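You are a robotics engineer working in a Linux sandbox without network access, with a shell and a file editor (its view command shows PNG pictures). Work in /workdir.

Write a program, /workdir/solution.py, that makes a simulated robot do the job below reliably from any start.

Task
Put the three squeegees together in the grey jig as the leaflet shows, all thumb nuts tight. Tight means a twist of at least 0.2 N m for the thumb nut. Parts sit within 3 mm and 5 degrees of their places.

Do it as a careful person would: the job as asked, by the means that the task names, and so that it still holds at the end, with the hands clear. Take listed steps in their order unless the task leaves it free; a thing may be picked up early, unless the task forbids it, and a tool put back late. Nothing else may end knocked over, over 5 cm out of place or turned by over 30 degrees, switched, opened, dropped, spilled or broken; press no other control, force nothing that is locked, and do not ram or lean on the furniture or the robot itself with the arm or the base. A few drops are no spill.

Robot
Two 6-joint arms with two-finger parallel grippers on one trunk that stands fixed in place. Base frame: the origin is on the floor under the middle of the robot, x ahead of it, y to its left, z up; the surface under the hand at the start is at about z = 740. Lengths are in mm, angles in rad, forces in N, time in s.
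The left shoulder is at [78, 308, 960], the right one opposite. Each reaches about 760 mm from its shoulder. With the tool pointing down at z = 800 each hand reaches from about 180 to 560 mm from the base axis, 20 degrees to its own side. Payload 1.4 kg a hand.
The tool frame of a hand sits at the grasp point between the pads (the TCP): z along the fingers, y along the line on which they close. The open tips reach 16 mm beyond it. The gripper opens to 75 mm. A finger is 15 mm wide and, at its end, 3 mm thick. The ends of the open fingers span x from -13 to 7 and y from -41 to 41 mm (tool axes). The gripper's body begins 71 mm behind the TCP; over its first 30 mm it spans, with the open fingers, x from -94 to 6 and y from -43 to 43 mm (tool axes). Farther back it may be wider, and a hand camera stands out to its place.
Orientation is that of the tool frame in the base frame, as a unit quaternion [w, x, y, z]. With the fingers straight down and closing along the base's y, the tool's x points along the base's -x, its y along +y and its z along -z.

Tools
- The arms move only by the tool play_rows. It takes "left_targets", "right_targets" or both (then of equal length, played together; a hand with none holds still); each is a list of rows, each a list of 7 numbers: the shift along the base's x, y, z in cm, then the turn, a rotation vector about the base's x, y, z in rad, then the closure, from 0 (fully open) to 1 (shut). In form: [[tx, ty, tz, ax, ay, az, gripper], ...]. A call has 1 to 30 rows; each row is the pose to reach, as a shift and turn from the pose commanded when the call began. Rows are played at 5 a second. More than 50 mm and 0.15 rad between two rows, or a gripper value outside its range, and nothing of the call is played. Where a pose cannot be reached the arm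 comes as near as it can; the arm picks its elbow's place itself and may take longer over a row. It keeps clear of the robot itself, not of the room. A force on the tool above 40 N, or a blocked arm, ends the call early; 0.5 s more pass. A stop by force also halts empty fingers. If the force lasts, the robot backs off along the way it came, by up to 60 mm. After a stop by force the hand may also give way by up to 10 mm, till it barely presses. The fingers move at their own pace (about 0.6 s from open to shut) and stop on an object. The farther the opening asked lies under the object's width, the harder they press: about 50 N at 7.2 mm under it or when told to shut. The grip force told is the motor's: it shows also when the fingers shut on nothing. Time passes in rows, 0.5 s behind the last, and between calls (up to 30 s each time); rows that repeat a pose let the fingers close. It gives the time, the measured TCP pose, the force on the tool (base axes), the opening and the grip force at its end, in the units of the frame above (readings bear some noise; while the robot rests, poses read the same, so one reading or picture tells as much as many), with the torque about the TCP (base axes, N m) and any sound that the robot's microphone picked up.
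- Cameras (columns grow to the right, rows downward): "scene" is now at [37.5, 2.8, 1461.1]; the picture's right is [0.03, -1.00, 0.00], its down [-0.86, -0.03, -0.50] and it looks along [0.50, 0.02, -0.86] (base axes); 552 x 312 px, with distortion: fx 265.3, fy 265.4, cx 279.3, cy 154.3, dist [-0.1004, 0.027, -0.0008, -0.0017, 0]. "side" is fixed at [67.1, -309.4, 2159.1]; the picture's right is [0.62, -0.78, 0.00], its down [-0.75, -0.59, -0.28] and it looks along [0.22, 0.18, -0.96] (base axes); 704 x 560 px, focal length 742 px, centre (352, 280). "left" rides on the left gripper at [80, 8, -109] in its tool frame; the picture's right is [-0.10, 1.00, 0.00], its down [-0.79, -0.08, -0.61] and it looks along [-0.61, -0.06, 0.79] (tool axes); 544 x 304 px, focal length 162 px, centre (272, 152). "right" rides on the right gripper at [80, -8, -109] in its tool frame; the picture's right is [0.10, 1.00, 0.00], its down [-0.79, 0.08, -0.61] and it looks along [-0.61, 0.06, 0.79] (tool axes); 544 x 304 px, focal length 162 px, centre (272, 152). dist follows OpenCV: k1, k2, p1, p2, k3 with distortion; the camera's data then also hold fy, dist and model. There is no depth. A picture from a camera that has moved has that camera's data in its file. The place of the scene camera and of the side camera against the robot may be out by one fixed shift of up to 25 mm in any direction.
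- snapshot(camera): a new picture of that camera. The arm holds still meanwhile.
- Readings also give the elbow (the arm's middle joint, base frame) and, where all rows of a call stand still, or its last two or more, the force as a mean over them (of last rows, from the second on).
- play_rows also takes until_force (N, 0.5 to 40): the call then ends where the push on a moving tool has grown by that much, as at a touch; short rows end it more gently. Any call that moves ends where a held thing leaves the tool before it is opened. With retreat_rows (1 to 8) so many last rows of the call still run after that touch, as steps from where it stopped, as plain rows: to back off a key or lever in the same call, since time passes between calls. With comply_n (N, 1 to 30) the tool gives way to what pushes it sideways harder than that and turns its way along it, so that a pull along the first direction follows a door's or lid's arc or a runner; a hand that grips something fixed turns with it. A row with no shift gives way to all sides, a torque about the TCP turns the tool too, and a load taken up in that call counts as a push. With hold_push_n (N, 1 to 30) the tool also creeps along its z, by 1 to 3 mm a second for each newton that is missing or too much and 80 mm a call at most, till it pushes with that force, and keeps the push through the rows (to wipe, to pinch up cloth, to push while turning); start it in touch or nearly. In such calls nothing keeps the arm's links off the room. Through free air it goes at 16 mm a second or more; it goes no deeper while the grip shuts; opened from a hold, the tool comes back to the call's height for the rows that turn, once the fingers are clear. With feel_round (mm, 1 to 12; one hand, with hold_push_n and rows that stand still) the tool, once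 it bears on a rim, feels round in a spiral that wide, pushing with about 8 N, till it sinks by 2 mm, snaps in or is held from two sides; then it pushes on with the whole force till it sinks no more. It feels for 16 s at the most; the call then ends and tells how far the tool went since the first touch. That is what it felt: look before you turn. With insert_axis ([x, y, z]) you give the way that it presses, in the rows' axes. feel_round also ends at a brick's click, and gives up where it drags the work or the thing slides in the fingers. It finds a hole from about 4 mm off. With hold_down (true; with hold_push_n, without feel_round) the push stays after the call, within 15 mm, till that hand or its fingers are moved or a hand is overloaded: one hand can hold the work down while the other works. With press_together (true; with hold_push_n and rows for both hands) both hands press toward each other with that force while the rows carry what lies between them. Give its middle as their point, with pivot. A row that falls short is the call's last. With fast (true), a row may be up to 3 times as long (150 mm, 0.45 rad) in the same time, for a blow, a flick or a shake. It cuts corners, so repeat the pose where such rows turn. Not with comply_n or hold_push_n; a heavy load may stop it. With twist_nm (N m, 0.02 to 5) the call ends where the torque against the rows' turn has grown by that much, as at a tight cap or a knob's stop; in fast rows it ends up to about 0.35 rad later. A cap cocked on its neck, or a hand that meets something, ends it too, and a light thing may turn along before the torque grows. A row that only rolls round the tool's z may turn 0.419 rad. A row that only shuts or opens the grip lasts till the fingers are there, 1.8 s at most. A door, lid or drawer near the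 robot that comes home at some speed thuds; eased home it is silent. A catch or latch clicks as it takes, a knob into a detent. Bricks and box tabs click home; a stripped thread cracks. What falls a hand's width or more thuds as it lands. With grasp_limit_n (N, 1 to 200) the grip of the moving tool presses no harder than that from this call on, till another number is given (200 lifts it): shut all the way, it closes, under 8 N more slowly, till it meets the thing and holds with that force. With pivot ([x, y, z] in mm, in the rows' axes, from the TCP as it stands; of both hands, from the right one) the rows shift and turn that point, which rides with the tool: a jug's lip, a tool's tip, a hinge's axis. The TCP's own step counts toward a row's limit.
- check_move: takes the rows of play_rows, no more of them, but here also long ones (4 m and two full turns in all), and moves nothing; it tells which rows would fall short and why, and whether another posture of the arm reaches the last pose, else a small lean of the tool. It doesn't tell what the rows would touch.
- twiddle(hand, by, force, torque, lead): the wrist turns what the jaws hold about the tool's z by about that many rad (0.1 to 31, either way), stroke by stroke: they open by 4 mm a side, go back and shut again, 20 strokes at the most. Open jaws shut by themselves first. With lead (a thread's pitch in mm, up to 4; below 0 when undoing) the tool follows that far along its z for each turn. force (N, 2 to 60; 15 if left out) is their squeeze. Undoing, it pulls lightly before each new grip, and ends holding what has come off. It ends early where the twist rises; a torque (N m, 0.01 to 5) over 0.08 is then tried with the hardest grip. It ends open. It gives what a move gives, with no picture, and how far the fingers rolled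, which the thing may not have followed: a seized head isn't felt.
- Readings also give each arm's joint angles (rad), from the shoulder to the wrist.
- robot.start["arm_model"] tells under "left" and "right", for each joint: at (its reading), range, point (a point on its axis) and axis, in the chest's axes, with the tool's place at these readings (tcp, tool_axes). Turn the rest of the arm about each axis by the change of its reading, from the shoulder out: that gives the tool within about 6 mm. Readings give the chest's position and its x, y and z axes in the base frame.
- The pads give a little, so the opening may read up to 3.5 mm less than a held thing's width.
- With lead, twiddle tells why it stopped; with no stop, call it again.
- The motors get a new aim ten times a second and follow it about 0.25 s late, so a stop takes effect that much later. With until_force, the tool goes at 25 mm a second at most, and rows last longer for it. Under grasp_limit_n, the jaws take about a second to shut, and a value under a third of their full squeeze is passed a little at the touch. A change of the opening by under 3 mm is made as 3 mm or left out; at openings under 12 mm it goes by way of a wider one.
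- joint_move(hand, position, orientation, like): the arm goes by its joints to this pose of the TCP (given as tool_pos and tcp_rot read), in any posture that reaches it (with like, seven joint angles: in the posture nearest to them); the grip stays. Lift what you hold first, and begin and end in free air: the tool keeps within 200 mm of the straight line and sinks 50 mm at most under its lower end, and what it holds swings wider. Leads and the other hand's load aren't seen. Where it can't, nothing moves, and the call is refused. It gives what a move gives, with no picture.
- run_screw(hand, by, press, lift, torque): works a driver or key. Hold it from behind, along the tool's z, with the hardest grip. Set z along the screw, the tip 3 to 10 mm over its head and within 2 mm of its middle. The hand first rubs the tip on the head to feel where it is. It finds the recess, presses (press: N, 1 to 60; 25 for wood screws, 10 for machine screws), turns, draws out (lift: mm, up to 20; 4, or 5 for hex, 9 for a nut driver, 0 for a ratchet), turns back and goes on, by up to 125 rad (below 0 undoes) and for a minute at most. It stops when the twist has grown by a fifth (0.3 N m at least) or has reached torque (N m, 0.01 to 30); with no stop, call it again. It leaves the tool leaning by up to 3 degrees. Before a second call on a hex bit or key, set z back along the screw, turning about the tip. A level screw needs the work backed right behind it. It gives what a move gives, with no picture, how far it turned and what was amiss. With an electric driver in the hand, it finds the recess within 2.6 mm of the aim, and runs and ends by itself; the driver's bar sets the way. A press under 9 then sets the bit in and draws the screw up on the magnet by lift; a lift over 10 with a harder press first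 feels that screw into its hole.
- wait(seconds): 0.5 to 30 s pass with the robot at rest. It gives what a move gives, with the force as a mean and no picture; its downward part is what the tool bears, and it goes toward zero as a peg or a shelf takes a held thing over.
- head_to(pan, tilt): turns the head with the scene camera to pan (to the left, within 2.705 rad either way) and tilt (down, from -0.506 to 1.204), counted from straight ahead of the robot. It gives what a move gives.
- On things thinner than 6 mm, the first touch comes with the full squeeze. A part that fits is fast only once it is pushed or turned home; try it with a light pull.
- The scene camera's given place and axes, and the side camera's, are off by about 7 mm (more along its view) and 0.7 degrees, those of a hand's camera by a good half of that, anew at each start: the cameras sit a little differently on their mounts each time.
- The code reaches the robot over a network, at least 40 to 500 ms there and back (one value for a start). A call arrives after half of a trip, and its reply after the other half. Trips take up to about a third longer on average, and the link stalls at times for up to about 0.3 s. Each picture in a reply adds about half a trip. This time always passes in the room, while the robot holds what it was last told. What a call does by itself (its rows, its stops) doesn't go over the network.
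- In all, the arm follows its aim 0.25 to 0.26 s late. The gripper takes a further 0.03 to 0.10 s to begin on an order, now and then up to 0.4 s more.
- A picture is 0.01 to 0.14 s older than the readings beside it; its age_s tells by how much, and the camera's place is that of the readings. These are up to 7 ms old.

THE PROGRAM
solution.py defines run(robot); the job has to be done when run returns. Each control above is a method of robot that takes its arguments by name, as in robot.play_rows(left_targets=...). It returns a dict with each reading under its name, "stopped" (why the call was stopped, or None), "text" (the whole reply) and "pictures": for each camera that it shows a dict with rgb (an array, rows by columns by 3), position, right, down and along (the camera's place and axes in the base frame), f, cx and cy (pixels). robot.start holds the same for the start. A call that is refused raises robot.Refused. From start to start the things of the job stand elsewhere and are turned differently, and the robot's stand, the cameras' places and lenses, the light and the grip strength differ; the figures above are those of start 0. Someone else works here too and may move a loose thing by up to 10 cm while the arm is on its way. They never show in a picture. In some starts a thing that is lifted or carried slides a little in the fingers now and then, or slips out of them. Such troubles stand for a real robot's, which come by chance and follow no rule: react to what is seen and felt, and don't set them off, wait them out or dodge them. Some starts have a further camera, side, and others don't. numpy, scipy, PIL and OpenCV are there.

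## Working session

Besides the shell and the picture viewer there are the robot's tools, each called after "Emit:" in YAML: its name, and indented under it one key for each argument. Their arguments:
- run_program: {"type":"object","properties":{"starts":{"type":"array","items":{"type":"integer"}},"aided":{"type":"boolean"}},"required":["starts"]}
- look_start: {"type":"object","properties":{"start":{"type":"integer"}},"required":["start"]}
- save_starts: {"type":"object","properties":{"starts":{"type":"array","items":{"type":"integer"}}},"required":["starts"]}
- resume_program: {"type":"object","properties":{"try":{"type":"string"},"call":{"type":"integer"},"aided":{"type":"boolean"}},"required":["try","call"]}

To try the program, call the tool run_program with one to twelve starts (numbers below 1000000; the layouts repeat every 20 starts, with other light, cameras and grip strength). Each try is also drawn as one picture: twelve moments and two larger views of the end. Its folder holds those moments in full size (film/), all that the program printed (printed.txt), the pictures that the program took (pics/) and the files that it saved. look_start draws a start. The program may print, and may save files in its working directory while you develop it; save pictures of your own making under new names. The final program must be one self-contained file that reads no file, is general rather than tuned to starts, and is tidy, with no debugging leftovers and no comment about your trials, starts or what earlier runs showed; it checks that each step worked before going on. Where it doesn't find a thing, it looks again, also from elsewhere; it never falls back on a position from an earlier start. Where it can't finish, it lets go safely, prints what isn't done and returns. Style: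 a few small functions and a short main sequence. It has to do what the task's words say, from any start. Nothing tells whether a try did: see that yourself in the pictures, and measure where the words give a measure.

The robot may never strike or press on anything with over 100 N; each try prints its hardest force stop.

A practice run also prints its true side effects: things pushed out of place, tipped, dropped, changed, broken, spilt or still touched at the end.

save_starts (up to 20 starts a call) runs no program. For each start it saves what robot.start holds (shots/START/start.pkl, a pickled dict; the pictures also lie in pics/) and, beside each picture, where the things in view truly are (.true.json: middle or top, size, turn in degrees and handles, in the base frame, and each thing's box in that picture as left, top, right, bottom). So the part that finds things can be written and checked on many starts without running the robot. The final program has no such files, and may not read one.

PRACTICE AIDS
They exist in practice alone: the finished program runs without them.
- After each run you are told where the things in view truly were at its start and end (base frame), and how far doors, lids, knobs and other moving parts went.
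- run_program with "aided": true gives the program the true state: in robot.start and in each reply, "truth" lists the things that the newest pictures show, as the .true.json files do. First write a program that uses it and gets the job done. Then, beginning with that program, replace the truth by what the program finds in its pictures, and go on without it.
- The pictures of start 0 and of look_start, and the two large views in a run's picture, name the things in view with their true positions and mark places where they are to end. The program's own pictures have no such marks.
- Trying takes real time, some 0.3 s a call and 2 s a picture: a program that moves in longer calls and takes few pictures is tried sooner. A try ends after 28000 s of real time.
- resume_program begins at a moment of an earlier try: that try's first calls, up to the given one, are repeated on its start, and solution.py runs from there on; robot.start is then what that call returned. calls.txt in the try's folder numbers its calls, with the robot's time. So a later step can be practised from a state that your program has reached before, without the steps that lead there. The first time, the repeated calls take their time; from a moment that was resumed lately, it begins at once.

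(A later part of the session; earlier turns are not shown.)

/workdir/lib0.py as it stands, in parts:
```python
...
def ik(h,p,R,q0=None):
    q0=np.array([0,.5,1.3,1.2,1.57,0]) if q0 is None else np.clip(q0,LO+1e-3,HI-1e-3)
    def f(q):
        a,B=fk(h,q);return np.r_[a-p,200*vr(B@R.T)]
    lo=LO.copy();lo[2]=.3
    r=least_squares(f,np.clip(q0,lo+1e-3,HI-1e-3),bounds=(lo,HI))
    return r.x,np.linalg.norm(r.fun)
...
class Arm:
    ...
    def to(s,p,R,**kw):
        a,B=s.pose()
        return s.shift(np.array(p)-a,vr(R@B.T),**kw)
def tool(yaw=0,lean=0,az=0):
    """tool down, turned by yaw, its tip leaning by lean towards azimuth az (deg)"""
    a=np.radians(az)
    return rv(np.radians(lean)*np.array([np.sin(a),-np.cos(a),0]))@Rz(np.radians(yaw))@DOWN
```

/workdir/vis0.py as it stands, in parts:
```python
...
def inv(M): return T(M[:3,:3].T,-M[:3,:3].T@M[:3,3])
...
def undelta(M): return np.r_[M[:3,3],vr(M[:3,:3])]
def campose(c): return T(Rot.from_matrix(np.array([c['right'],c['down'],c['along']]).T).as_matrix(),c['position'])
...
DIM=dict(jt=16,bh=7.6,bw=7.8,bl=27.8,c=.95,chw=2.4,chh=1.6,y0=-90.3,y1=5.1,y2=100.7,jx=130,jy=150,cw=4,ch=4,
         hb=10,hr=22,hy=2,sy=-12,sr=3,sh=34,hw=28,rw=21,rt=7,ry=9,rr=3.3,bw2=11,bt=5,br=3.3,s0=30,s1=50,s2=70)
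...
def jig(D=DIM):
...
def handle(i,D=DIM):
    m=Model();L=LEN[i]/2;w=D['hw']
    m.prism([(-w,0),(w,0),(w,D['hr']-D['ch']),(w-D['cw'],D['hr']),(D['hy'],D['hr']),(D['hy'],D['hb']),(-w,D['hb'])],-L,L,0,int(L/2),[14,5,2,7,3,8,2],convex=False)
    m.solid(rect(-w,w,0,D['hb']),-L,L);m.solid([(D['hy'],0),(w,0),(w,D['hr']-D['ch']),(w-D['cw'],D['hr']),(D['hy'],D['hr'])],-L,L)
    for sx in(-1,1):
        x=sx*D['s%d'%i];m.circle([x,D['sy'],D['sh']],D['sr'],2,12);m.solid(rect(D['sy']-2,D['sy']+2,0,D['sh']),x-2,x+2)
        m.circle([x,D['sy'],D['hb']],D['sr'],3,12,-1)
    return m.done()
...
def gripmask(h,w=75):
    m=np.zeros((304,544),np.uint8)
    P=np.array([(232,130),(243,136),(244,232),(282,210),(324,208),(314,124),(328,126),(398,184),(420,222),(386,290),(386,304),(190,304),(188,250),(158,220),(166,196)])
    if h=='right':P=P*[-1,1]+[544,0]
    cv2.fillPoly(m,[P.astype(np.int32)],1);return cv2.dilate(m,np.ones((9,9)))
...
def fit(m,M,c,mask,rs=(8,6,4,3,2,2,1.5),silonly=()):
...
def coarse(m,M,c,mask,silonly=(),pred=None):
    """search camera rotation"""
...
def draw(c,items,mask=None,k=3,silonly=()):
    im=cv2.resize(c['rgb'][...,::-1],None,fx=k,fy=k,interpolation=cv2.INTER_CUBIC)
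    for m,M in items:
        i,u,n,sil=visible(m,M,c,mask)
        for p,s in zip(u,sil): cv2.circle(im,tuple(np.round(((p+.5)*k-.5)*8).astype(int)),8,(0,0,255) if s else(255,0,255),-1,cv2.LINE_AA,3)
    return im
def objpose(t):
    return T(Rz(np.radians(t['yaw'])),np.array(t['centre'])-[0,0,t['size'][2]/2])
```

View /workdir/tmp/z1.png

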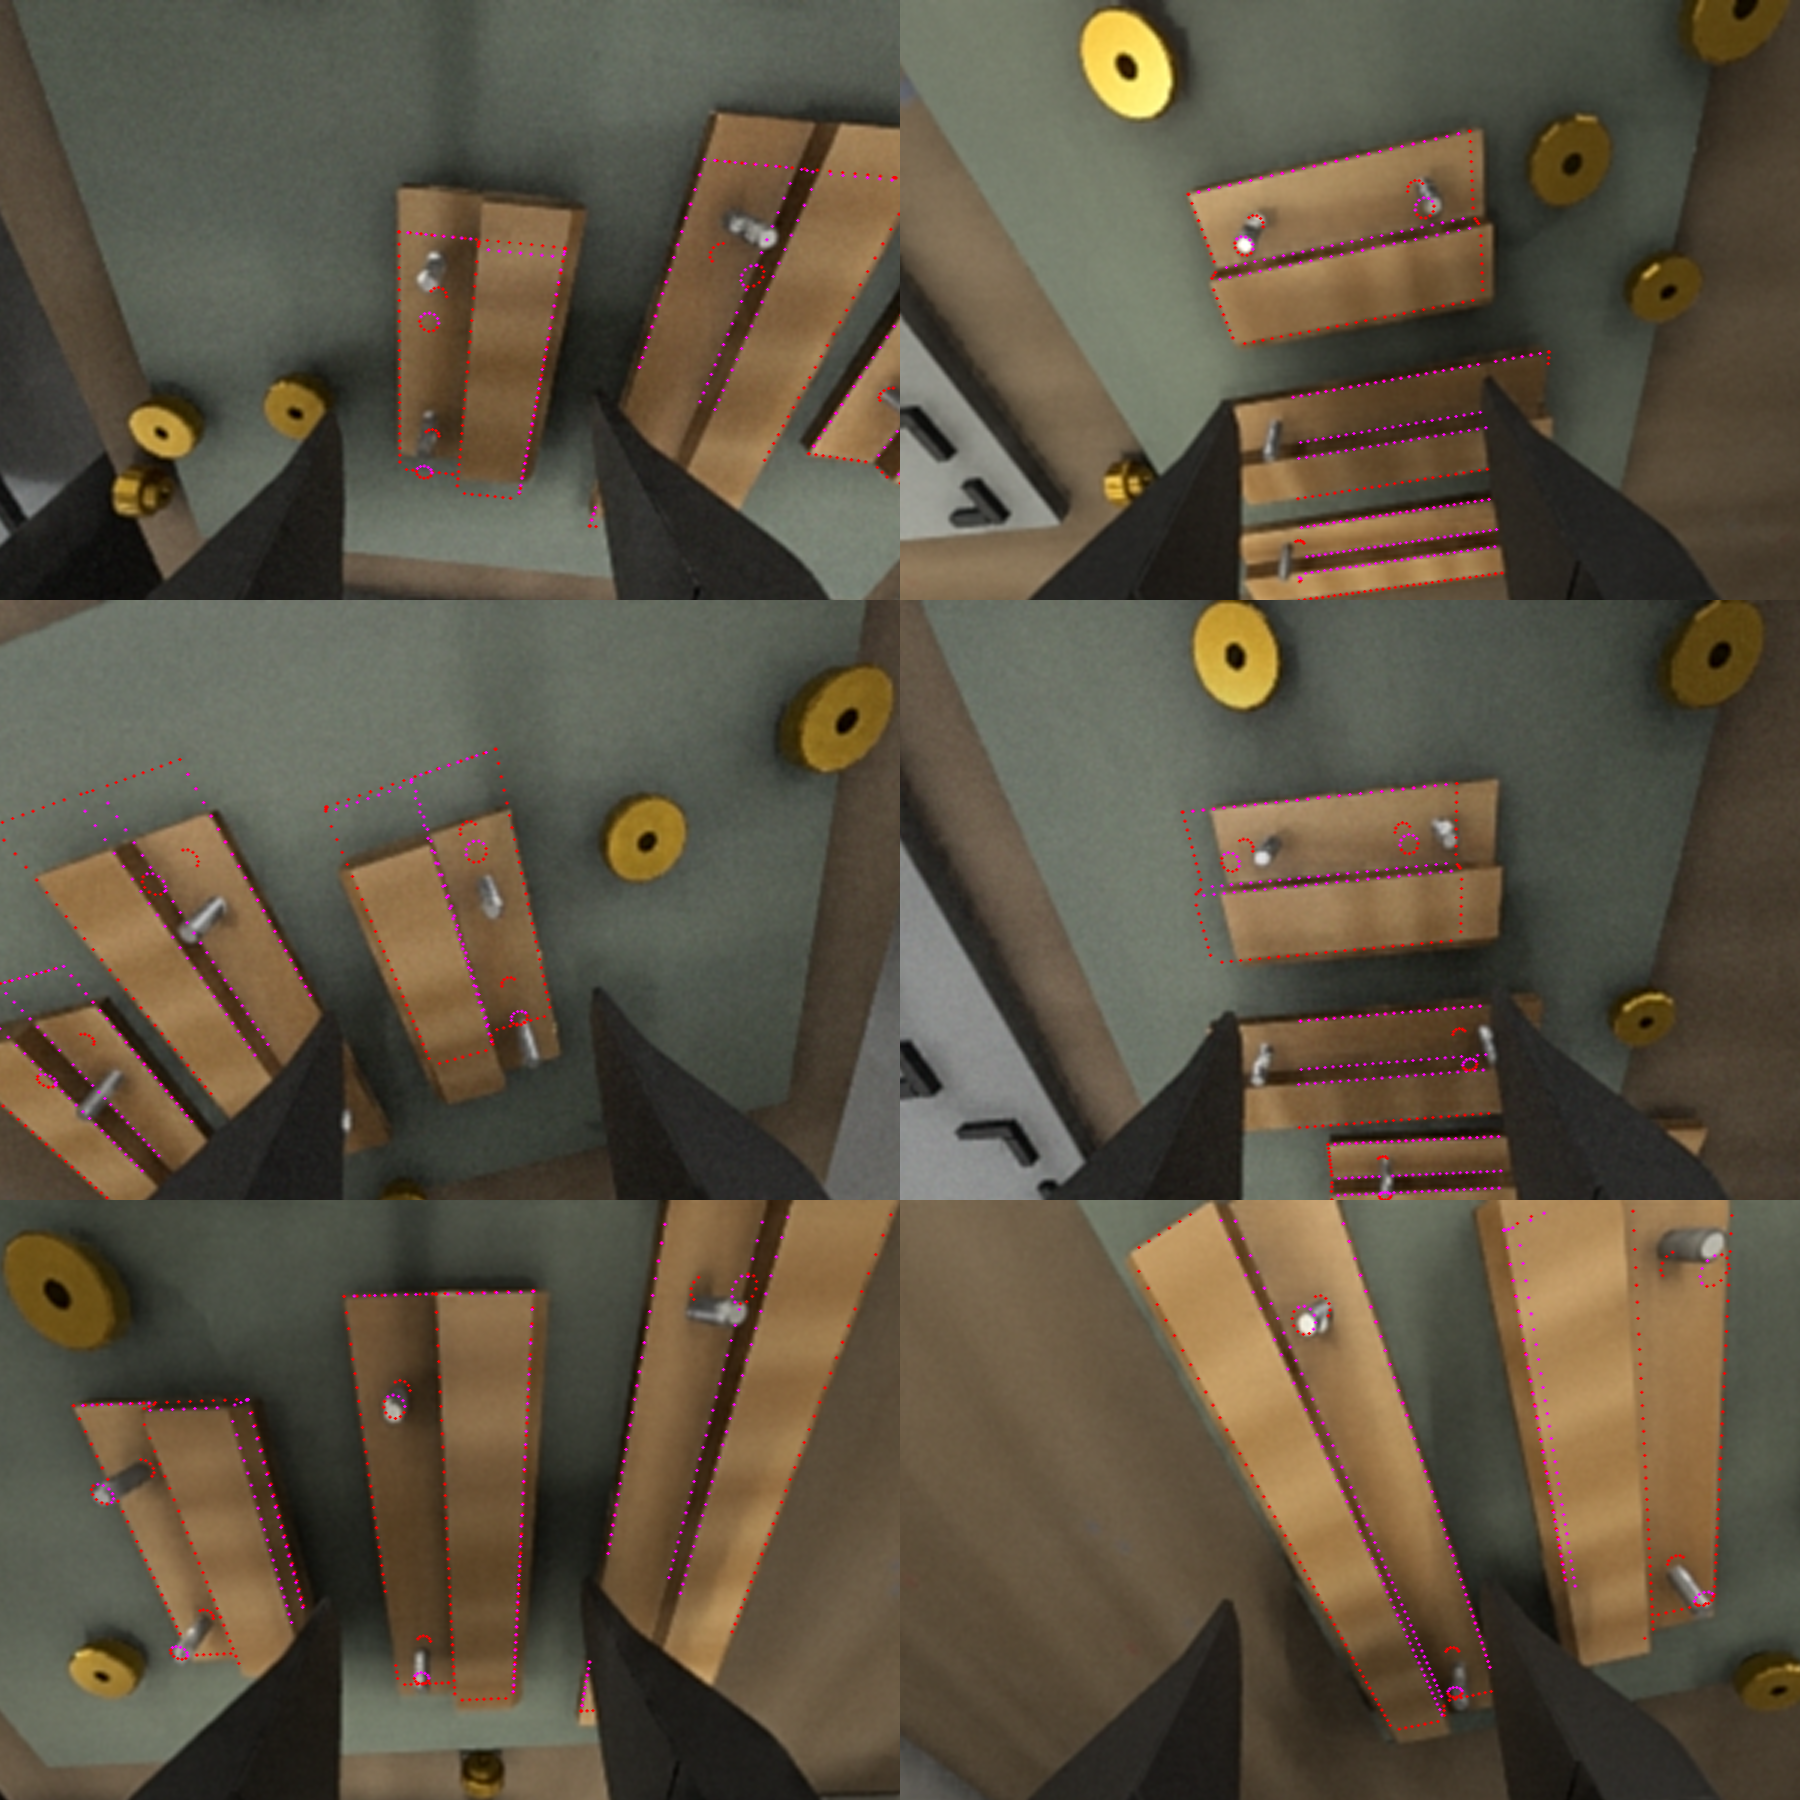

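```bash
cd /workdir; cat > solution.py <<'E'
import sys,os,time,pickle
sys.path.insert(0,'/workdir')
from lib0 import *
def run(robot):
    L=Arm(robot,'left');R=Arm(robot,'right')
    log=[]
    def snap(A,tag):
        r=robot.snapshot(camera=A.h)
        log.append(dict(h=A.h,tag=tag,pic=r['pictures'][A.h],truth=r['truth'],read={k:v for k,v in A.last.items() if k not in('pictures','truth','text')},cp=A.cp.copy(),cR=A.cR.copy()))
    def go(A,p,o):
        print(p,ik(A.h,np.array(p),o))
        r=A.to(p,o,step=40,astep=.14);print(r['stopped'])
    R.to([250,-480,960],tool(0))
    go(L,[420,300,900],tool(-85))
    # camera on the +y side looking towards -y
    for p,o in [([400,335,830],tool(-85,25,-85)),([400,340,822],tool(-85,40,-85)),([420,345,822],tool(-85,40,-85)),([480,360,825],tool(-85,40,-85)),([505,365,825],tool(-85,40,-85)),
                ([420,300,880],tool(-60)),([370,340,830],tool(0,0,0)),([340,410,800],tool(0,35,0)),([330,290,800],tool(0,35,0)),([400,200,860],tool(-70)),([480,130,810],tool(-85,35,-85)),([420,90,810],tool(-85,35,-85)),([330,60,810],tool(-85,35,-85))]:
        go(L,p,o);snap(L,'x')
    go(L,[350,300,950],tool(0))
    go(R,[400,-300,900],tool(0))
    for p,o in [([330,-290,800],tool(0,35,0)),([400,-330,830],tool(85,20,85)),([450,-330,805],tool(85,40,85)),([340,-330,805],tool(85,40,85))]:
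        go(R,p,o);snap(R,'x')
    pickle.dump(dict(log=log,truth=robot.start['truth']),open('log.pkl','wb'))
E
```

```text
(no output)
```

Emit:
run_program:
  starts: [6]
  aided: true

```text
start 6: the program ran to its end; ended at 40 s after 38 calls; force stops 0; side effects: none; picture: runs/005_start6/film.png
truly, at the start (base frame, mm): squeegee jig middle [450.0, 0.0, 752.0], turned -90.0 degrees; long squeegee handle middle [580.0, 327.0, 766.0], turned -85.0 degrees; orange squeegee rubber middle [586.0, -311.0, 760.0], turned -96.0 degrees; long clamp bar middle [384.0, -291.0, 759.0], turned -96.0 degrees; medium squeegee handle middle [493.0, 320.0, 766.0], turned -85.0 degrees; green squeegee rubber middle [518.0, -305.0, 760.0], turned -96.0 degrees; medium clamp bar middle [334.0, -287.0, 759.0], turned -96.0 degrees; short squeegee handle middle [407.0, 312.0, 766.0], turned -85.0 degrees; blue squeegee rubber middle [451.0, -298.0, 760.0], turned -96.0 degrees; short clamp bar middle [284.0, -282.0, 759.0], turned -96.0 degrees; thumb nut middle [348.0, 256.0, 757.0], turned 67.0 degrees; thumb nut middle [434.0, 432.0, 757.0], turned -122.0 degrees; thumb nut middle [272.0, 301.0, 757.0], turned -32.0 degrees; thumb nut middle [353.0, 429.0, 757.0], turned -59.0 degrees; thumb nut middle [387.0, 388.0, 757.0], turned 3.0 degrees; thumb nut middle [516.0, 182.0, 753.0], turned 4.0 degrees
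truly, at the end (base frame, mm): squeegee jig middle [450.0, 0.0, 752.0], turned -90.0 degrees; long squeegee handle middle [580.0, 327.0, 766.0], turned -85.0 degrees; orange squeegee rubber middle [586.0, -311.0, 760.0], turned -96.0 degrees; long clamp bar middle [384.0, -291.0, 759.0], turned -96.0 degrees; medium squeegee handle middle [493.0, 320.0, 766.0], turned -85.0 degrees; green squeegee rubber middle [518.0, -305.0, 760.0], turned -96.0 degrees; medium clamp bar middle [334.0, -287.0, 759.0], turned -96.0 degrees; short squeegee handle middle [407.0, 312.0, 766.0], turned -85.0 degrees; blue squeegee rubber middle [451.0, -298.0, 760.0], turned -96.0 degrees; short clamp bar middle [284.0, -282.0, 759.0], turned -96.0 degrees; thumb nut middle [348.0, 256.0, 757.0], turned 67.0 degrees; thumb nut middle [434.0, 432.0, 757.0], turned -122.0 degrees; thumb nut middle [272.0, 301.0, 757.0], turned -32.0 degrees; thumb nut middle [353.0, 429.0, 757.0], turned -59.0 degrees; thumb nut middle [387.0, 388.0, 757.0], turned 3.0 degrees; thumb nut middle [516.0, 182.0, 753.0], turned 4.0 degrees
[420, 300, 900] (array([ 0.12,  0.4 ,  1.67,  1.08,  1.57, -1.36]), np.float64(2.617766205803291e-13))
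None
[400, 335, 830] (array([-0.19,  0.43,  1.91,  0.85,  1.14, -1.69]), np.float64(5.230045639069901e-13))
None
[400, 340, 822] (array([-0.33,  0.54,  1.85,  0.95,  0.9 , -1.88]), np.float64(3.5372175786875423e-13))
None
[420, 345, 822] (array([-0.32,  0.6 ,  1.74,  0.99,  0.9 , -1.87]), np.float64(3.2712720091153985e-13))
None
[480, 360, 825] (array([-0.31,  0.81,  1.36,  1.16,  0.89, -1.86]), np.float64(3.3075391930146383e-13))
None
[505, 365, 825] (array([-0.3 ,  0.92,  1.16,  1.24,  0.89, -1.85]), np.float64(2.9401740127487486e-13))
None
[420, 300, 880] (array([ 0.1 ,  0.48,  1.62,  1.03,  1.57, -0.95]), np.float64(2.3466796822503095e-13))
None
[370, 340, 830] (array([-0.11,  0.46,  1.87,  0.81,  1.57, -0.11]), np.float64(2.0538533649259893e-13))
None
[340, 410, 800] (array([-0.46,  0.12,  2.6 , -0.13,  1.31, -0.39]), np.float64(2.6166288368303824e-13))
None
[330, 290, 800] (array([ 0.05, -0.01,  2.75, -0.21,  1.6 ,  0.04]), np.float64(4.1840098776505505e-11))
None
[400, 200, 860] (array([ 0.38,  0.5 ,  1.68,  0.96,  1.57, -0.84]), np.float64(2.1185192810377078e-13))
None
[480, 130, 810] (array([ 0.26,  0.7 ,  1.6 ,  0.61,  1.  , -1.15]), np.float64(2.1179378650779525e-13))
None
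[420, 90, 810] (array([ 0.4 ,  0.54,  1.88,  0.4 ,  1.04, -0.99]), np.float64(8.66389696370428e-12))
None
[330, 60, 810] (array([ 0.6 ,  0.33,  2.23,  0.17,  1.11, -0.79]), np.float64(7.061625037087587e-13))
None
[350, 300, 950] (array([-0.  ,  0.24,  1.67,  1.23,  1.57, -0.  ]), np.float64(2.063301996595867e-13))
None
[400, -300, 900] (array([-0.  ,  0.46,  1.57,  1.11,  1.57, -0.  ]), np.float64(2.8540352064972376e-13))
None
[330, -290, 800] (array([ 0.05, -0.01,  2.75, -0.21,  1.6 ,  0.04]), np.float64(4.1840098776505505e-11))
None
[400, -330, 830] (array([-0.13,  0.41,  1.93,  0.82,  1.22, -1.62]), np.float64(4.728931415595904e-13))
None
[450, -330, 805] (array([-0.26,  0.7 ,  1.64,  0.94,  0.89, -1.8 ]), np.float64(2.518718253763524e-11))
None
[340, -330, 805] (array([-0.36,  0.4 ,  2.15,  0.81,  0.9 , -1.92]), np.float64(2.1527636520129346e-13))
None
```

```bash
cd /workdir; python3 - <<'E'
import pickle,cv2,numpy as np
d=pickle.load(open('runs/005_start6/log.pkl','rb'))['log']
def c(i,x0,y0,w,h,k): return cv2.resize(d[i]['pic']['rgb'][y0:y0+h,x0:x0+w,::-1],None,fx=k,fy=k,interpolation=cv2.INTER_CUBIC)
ims=[c(i,122,0,300,170,2) for i in (0,1,2,3,4,7,8,10,11,12,13,16)]
cv2.imwrite('tmp/z1.png',np.vstack([np.hstack(ims[i:i+3]) for i in (0,3,6,9)]))
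E
```

```text
(no output)
```

View /workdir/tmp/z1.png

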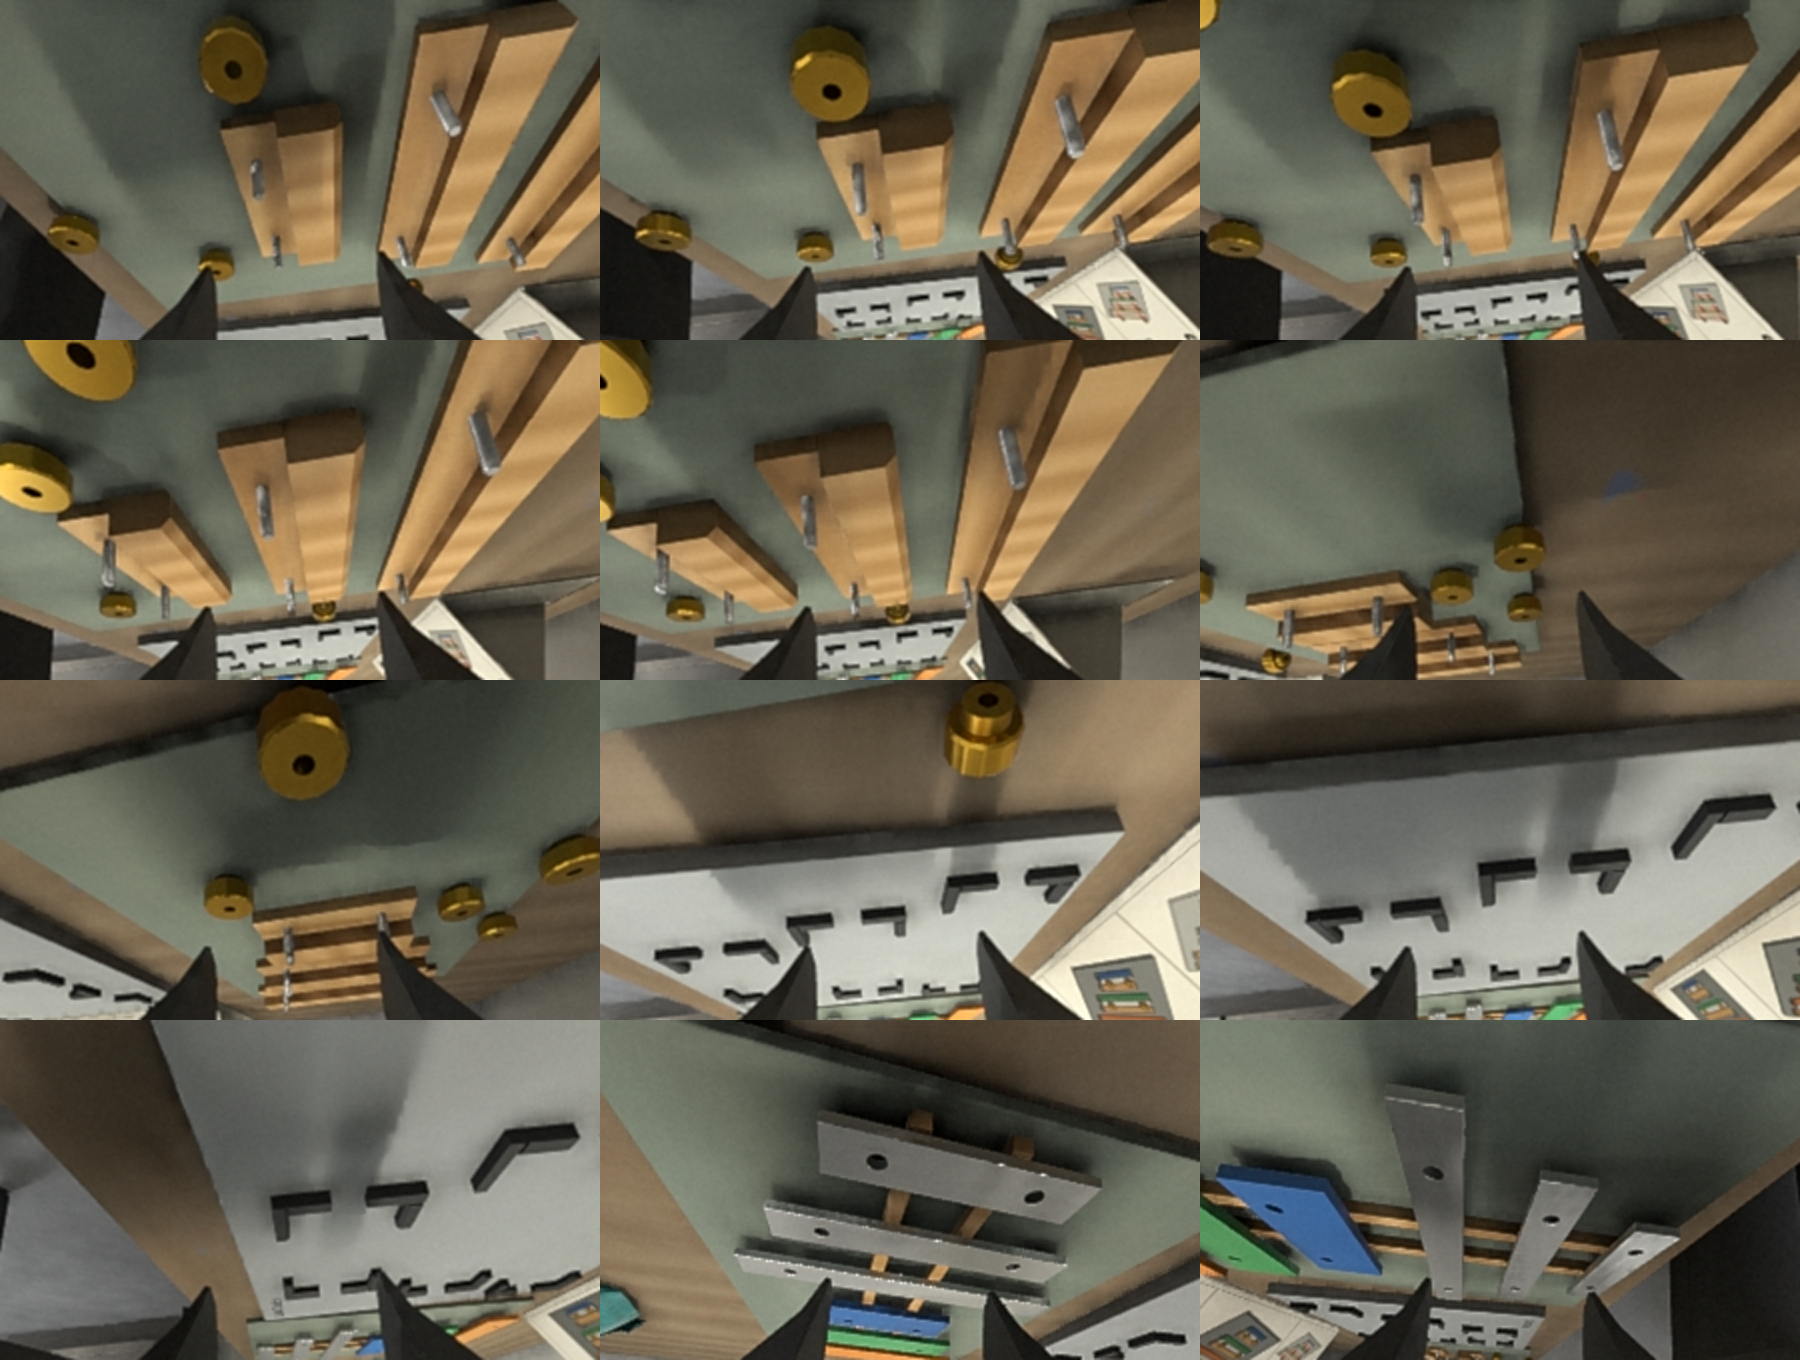

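```bash
cd /workdir; cat > tmp/ba3.py <<'E'
import sys;sys.path.insert(0,'/workdir');sys.path.insert(0,'/workdir/tmp')
from vis0 import *
import pickle,ba
d=pickle.load(open('runs/005_start6/log.pkl','rb'));TT={t['name']:t for t in d['truth']}
D=dict(DIM);D.update(hb=8,hr=20,hy=0,cw=4,ch=6,sy=-13.5)
V=[]
for k,ii in[(0,0),(0,1),(1,0),(2,0),(2,1),(3,1),(3,0),(4,1),(4,0),(6,0),(7,0)]:
    c=d['log'][k]['pic'];mask=gripmask('left');m=handle(ii,D)
    M0=inv(campose(c))@objpose(TT[['short','medium','long'][ii]+' squeegee handle'])
    M,q,n=max([fit(m,M,c,mask,(4,3,2,2)) for M in coarse(m,M0,c,mask)],key=lambda r:r[1]);print(k,ii,q,n,undelta(inv(M0)@M)*[1,1,1,57,57,57])
    V.append(dict(c=c,h='left',kind=('handle',ii),M=M))
ba.ba(V,'hb hr hy cw ch sy sh hw'.split(),D,(2,2,2,1.5,1.5,1.5))
ims=[draw(v['c'],[(handle(v['kind'][1],D),v['M'])],gripmask('left'),5)[:700,900:1900] for v in (V[1],V[3],V[5],V[7])]
cv2.imwrite('tmp/z1.png',np.vstack([np.hstack(ims[i:i+2]) for i in(0,2)]))
V=[]
for k in(10,11,12):
    c=d['log'][k]['pic'];mask=gripmask('left');m=jig(D)
    M0=inv(campose(c))@objpose(TT['squeegee jig'])
    M,q,n=max([fit(m,M,c,mask,(4,3,2,2),(1,)) for M in coarse(m,M0,c,mask,(1,))],key=lambda r:r[1]);print(k,q,n)
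    V.append(dict(c=c,h='left',kind=('jig',),M=M))
V+=[v for v in ba.F if v['kind'][0]=='jig' and v['q']>.85 and v['s']!=19][::3]
ba.ba(V,'jt bh bw bl c chw chh y0 y1 y2 jx jy'.split(),D,(3,2,2,1.5,1.5,1.5),(1,))
E
python3 tmp/ba3.py
```

```text
0 0 0.5885416666666666 192 [-6.41 -6.92  1.47  5.29  0.42  0.19]
0 1 0.60546875 256 [ -5.07  -2.16 -15.22   7.26   0.61   0.89]
1 0 0.5958549222797928 193 [ 4.75 -7.87 -2.09 -2.07 -1.44  0.58]
2 0 0.6714975845410628 207 [-4.08 -7.52  1.4  -0.02 -2.5   0.48]
2 1 0.5227272727272727 264 [  6.69  -4.03 -10.22   4.36  -0.25   0.63]
3 1 0.7012448132780082 241 [ 4.8  -6.93 -1.12  0.36 -0.82  0.38]
3 0 0.7538461538461538 195 [ 5.3  -7.85  3.49 -2.39 -1.46  0.43]
4 1 0.6738351254480287 279 [ 3.58 -6.59  1.02 -0.39 -0.72  0.37]
4 0 0.782608695652174 207 [ 5.68 -8.52  4.21 -2.67 -1.28  0.83]
6 0 0.6861313868613139 137 [ 3.88 -2.35 -6.49  2.8  -0.7   1.56]
7 0 0.8544303797468354 158 [ 7.94 -1.08 -5.55 -2.86 -2.36 -1.08]
2 0.677 {'hb': 8.22, 'hr': 20.06, 'hy': -0.97, 'cw': 4.34, 'ch': 6.77, 'sy': -14.26, 'sh': 33.78, 'hw': 27.97}
2 0.734 {'hb': 8.23, 'hr': 20.13, 'hy': -1.52, 'cw': 4.52, 'ch': 6.5, 'sy': -14.85, 'sh': 33.48, 'hw': 27.98}
2 0.778 {'hb': 8.35, 'hr': 20.1, 'hy': -2.02, 'cw': 4.74, 'ch': 6.07, 'sy': -15.18, 'sh': 33.3, 'hw': 27.88}
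1.5 0.828 {'hb': 8.4, 'hr': 20.26, 'hy': -2.1, 'cw': 4.8, 'ch': 5.88, 'sy': -15.23, 'sh': 33.3, 'hw': 27.8}
1.5 0.83 {'hb': 8.44, 'hr': 20.31, 'hy': -2.11, 'cw': 4.8, 'ch': 5.84, 'sy': -15.21, 'sh': 33.31, 'hw': 27.77}
1.5 0.828 {'hb': 8.46, 'hr': 20.33, 'hy': -2.11, 'cw': 4.8, 'ch': 5.83, 'sy': -15.18, 'sh': 33.31, 'hw': 27.76}
10 0.8354430379746836 553
11 0.8677839851024208 537
12 0.9252136752136753 468
3 0.952 {'jt': 15.84, 'bh': 7.52, 'bw': 7.71, 'bl': 27.64, 'c': 0.73, 'chw': 2.08, 'chh': 1.56, 'y0': -89.72, 'y1': 5.22, 'y2': 100.2, 'jx': 129.29, 'jy': 149.1}
2 0.956 {'jt': 15.28, 'bh': 7.49, 'bw': 7.75, 'bl': 27.66, 'c': 0.73, 'chw': 1.79, 'chh': 1.64, 'y0': -89.8, 'y1': 5.19, 'y2': 100.23, 'jx': 129.35, 'jy': 149.2}
2 0.957 {'jt': 14.21, 'bh': 7.5, 'bw': 7.75, 'bl': 27.65, 'c': 0.73, 'chw': 1.78, 'chh': 1.68, 'y0': -89.79, 'y1': 5.19, 'y2': 100.23, 'jx': 129.35, 'jy': 149.19}
1.5 0.961 {'jt': 13.84, 'bh': 7.49, 'bw': 7.75, 'bl': 27.65, 'c': 0.73, 'chw': 1.82, 'chh': 1.67, 'y0': -89.8, 'y1': 5.18, 'y2': 100.22, 'jx': 129.35, 'jy': 149.2}
1.5 0.961 {'jt': 13.77, 'bh': 7.49, 'bw': 7.75, 'bl': 27.65, 'c': 0.73, 'chw': 1.81, 'chh': 1.67, 'y0': -89.81, 'y1': 5.18, 'y2': 100.22, 'jx': 129.35, 'jy': 149.2}
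1.5 0.961 {'jt': 13.75, 'bh': 7.49, 'bw': 7.75, 'bl': 27.65, 'c': 0.73, 'chw': 1.81, 'chh': 1.68, 'y0': -89.81, 'y1': 5.18, 'y2': 100.22, 'jx': 129.35, 'jy': 149.21}
```

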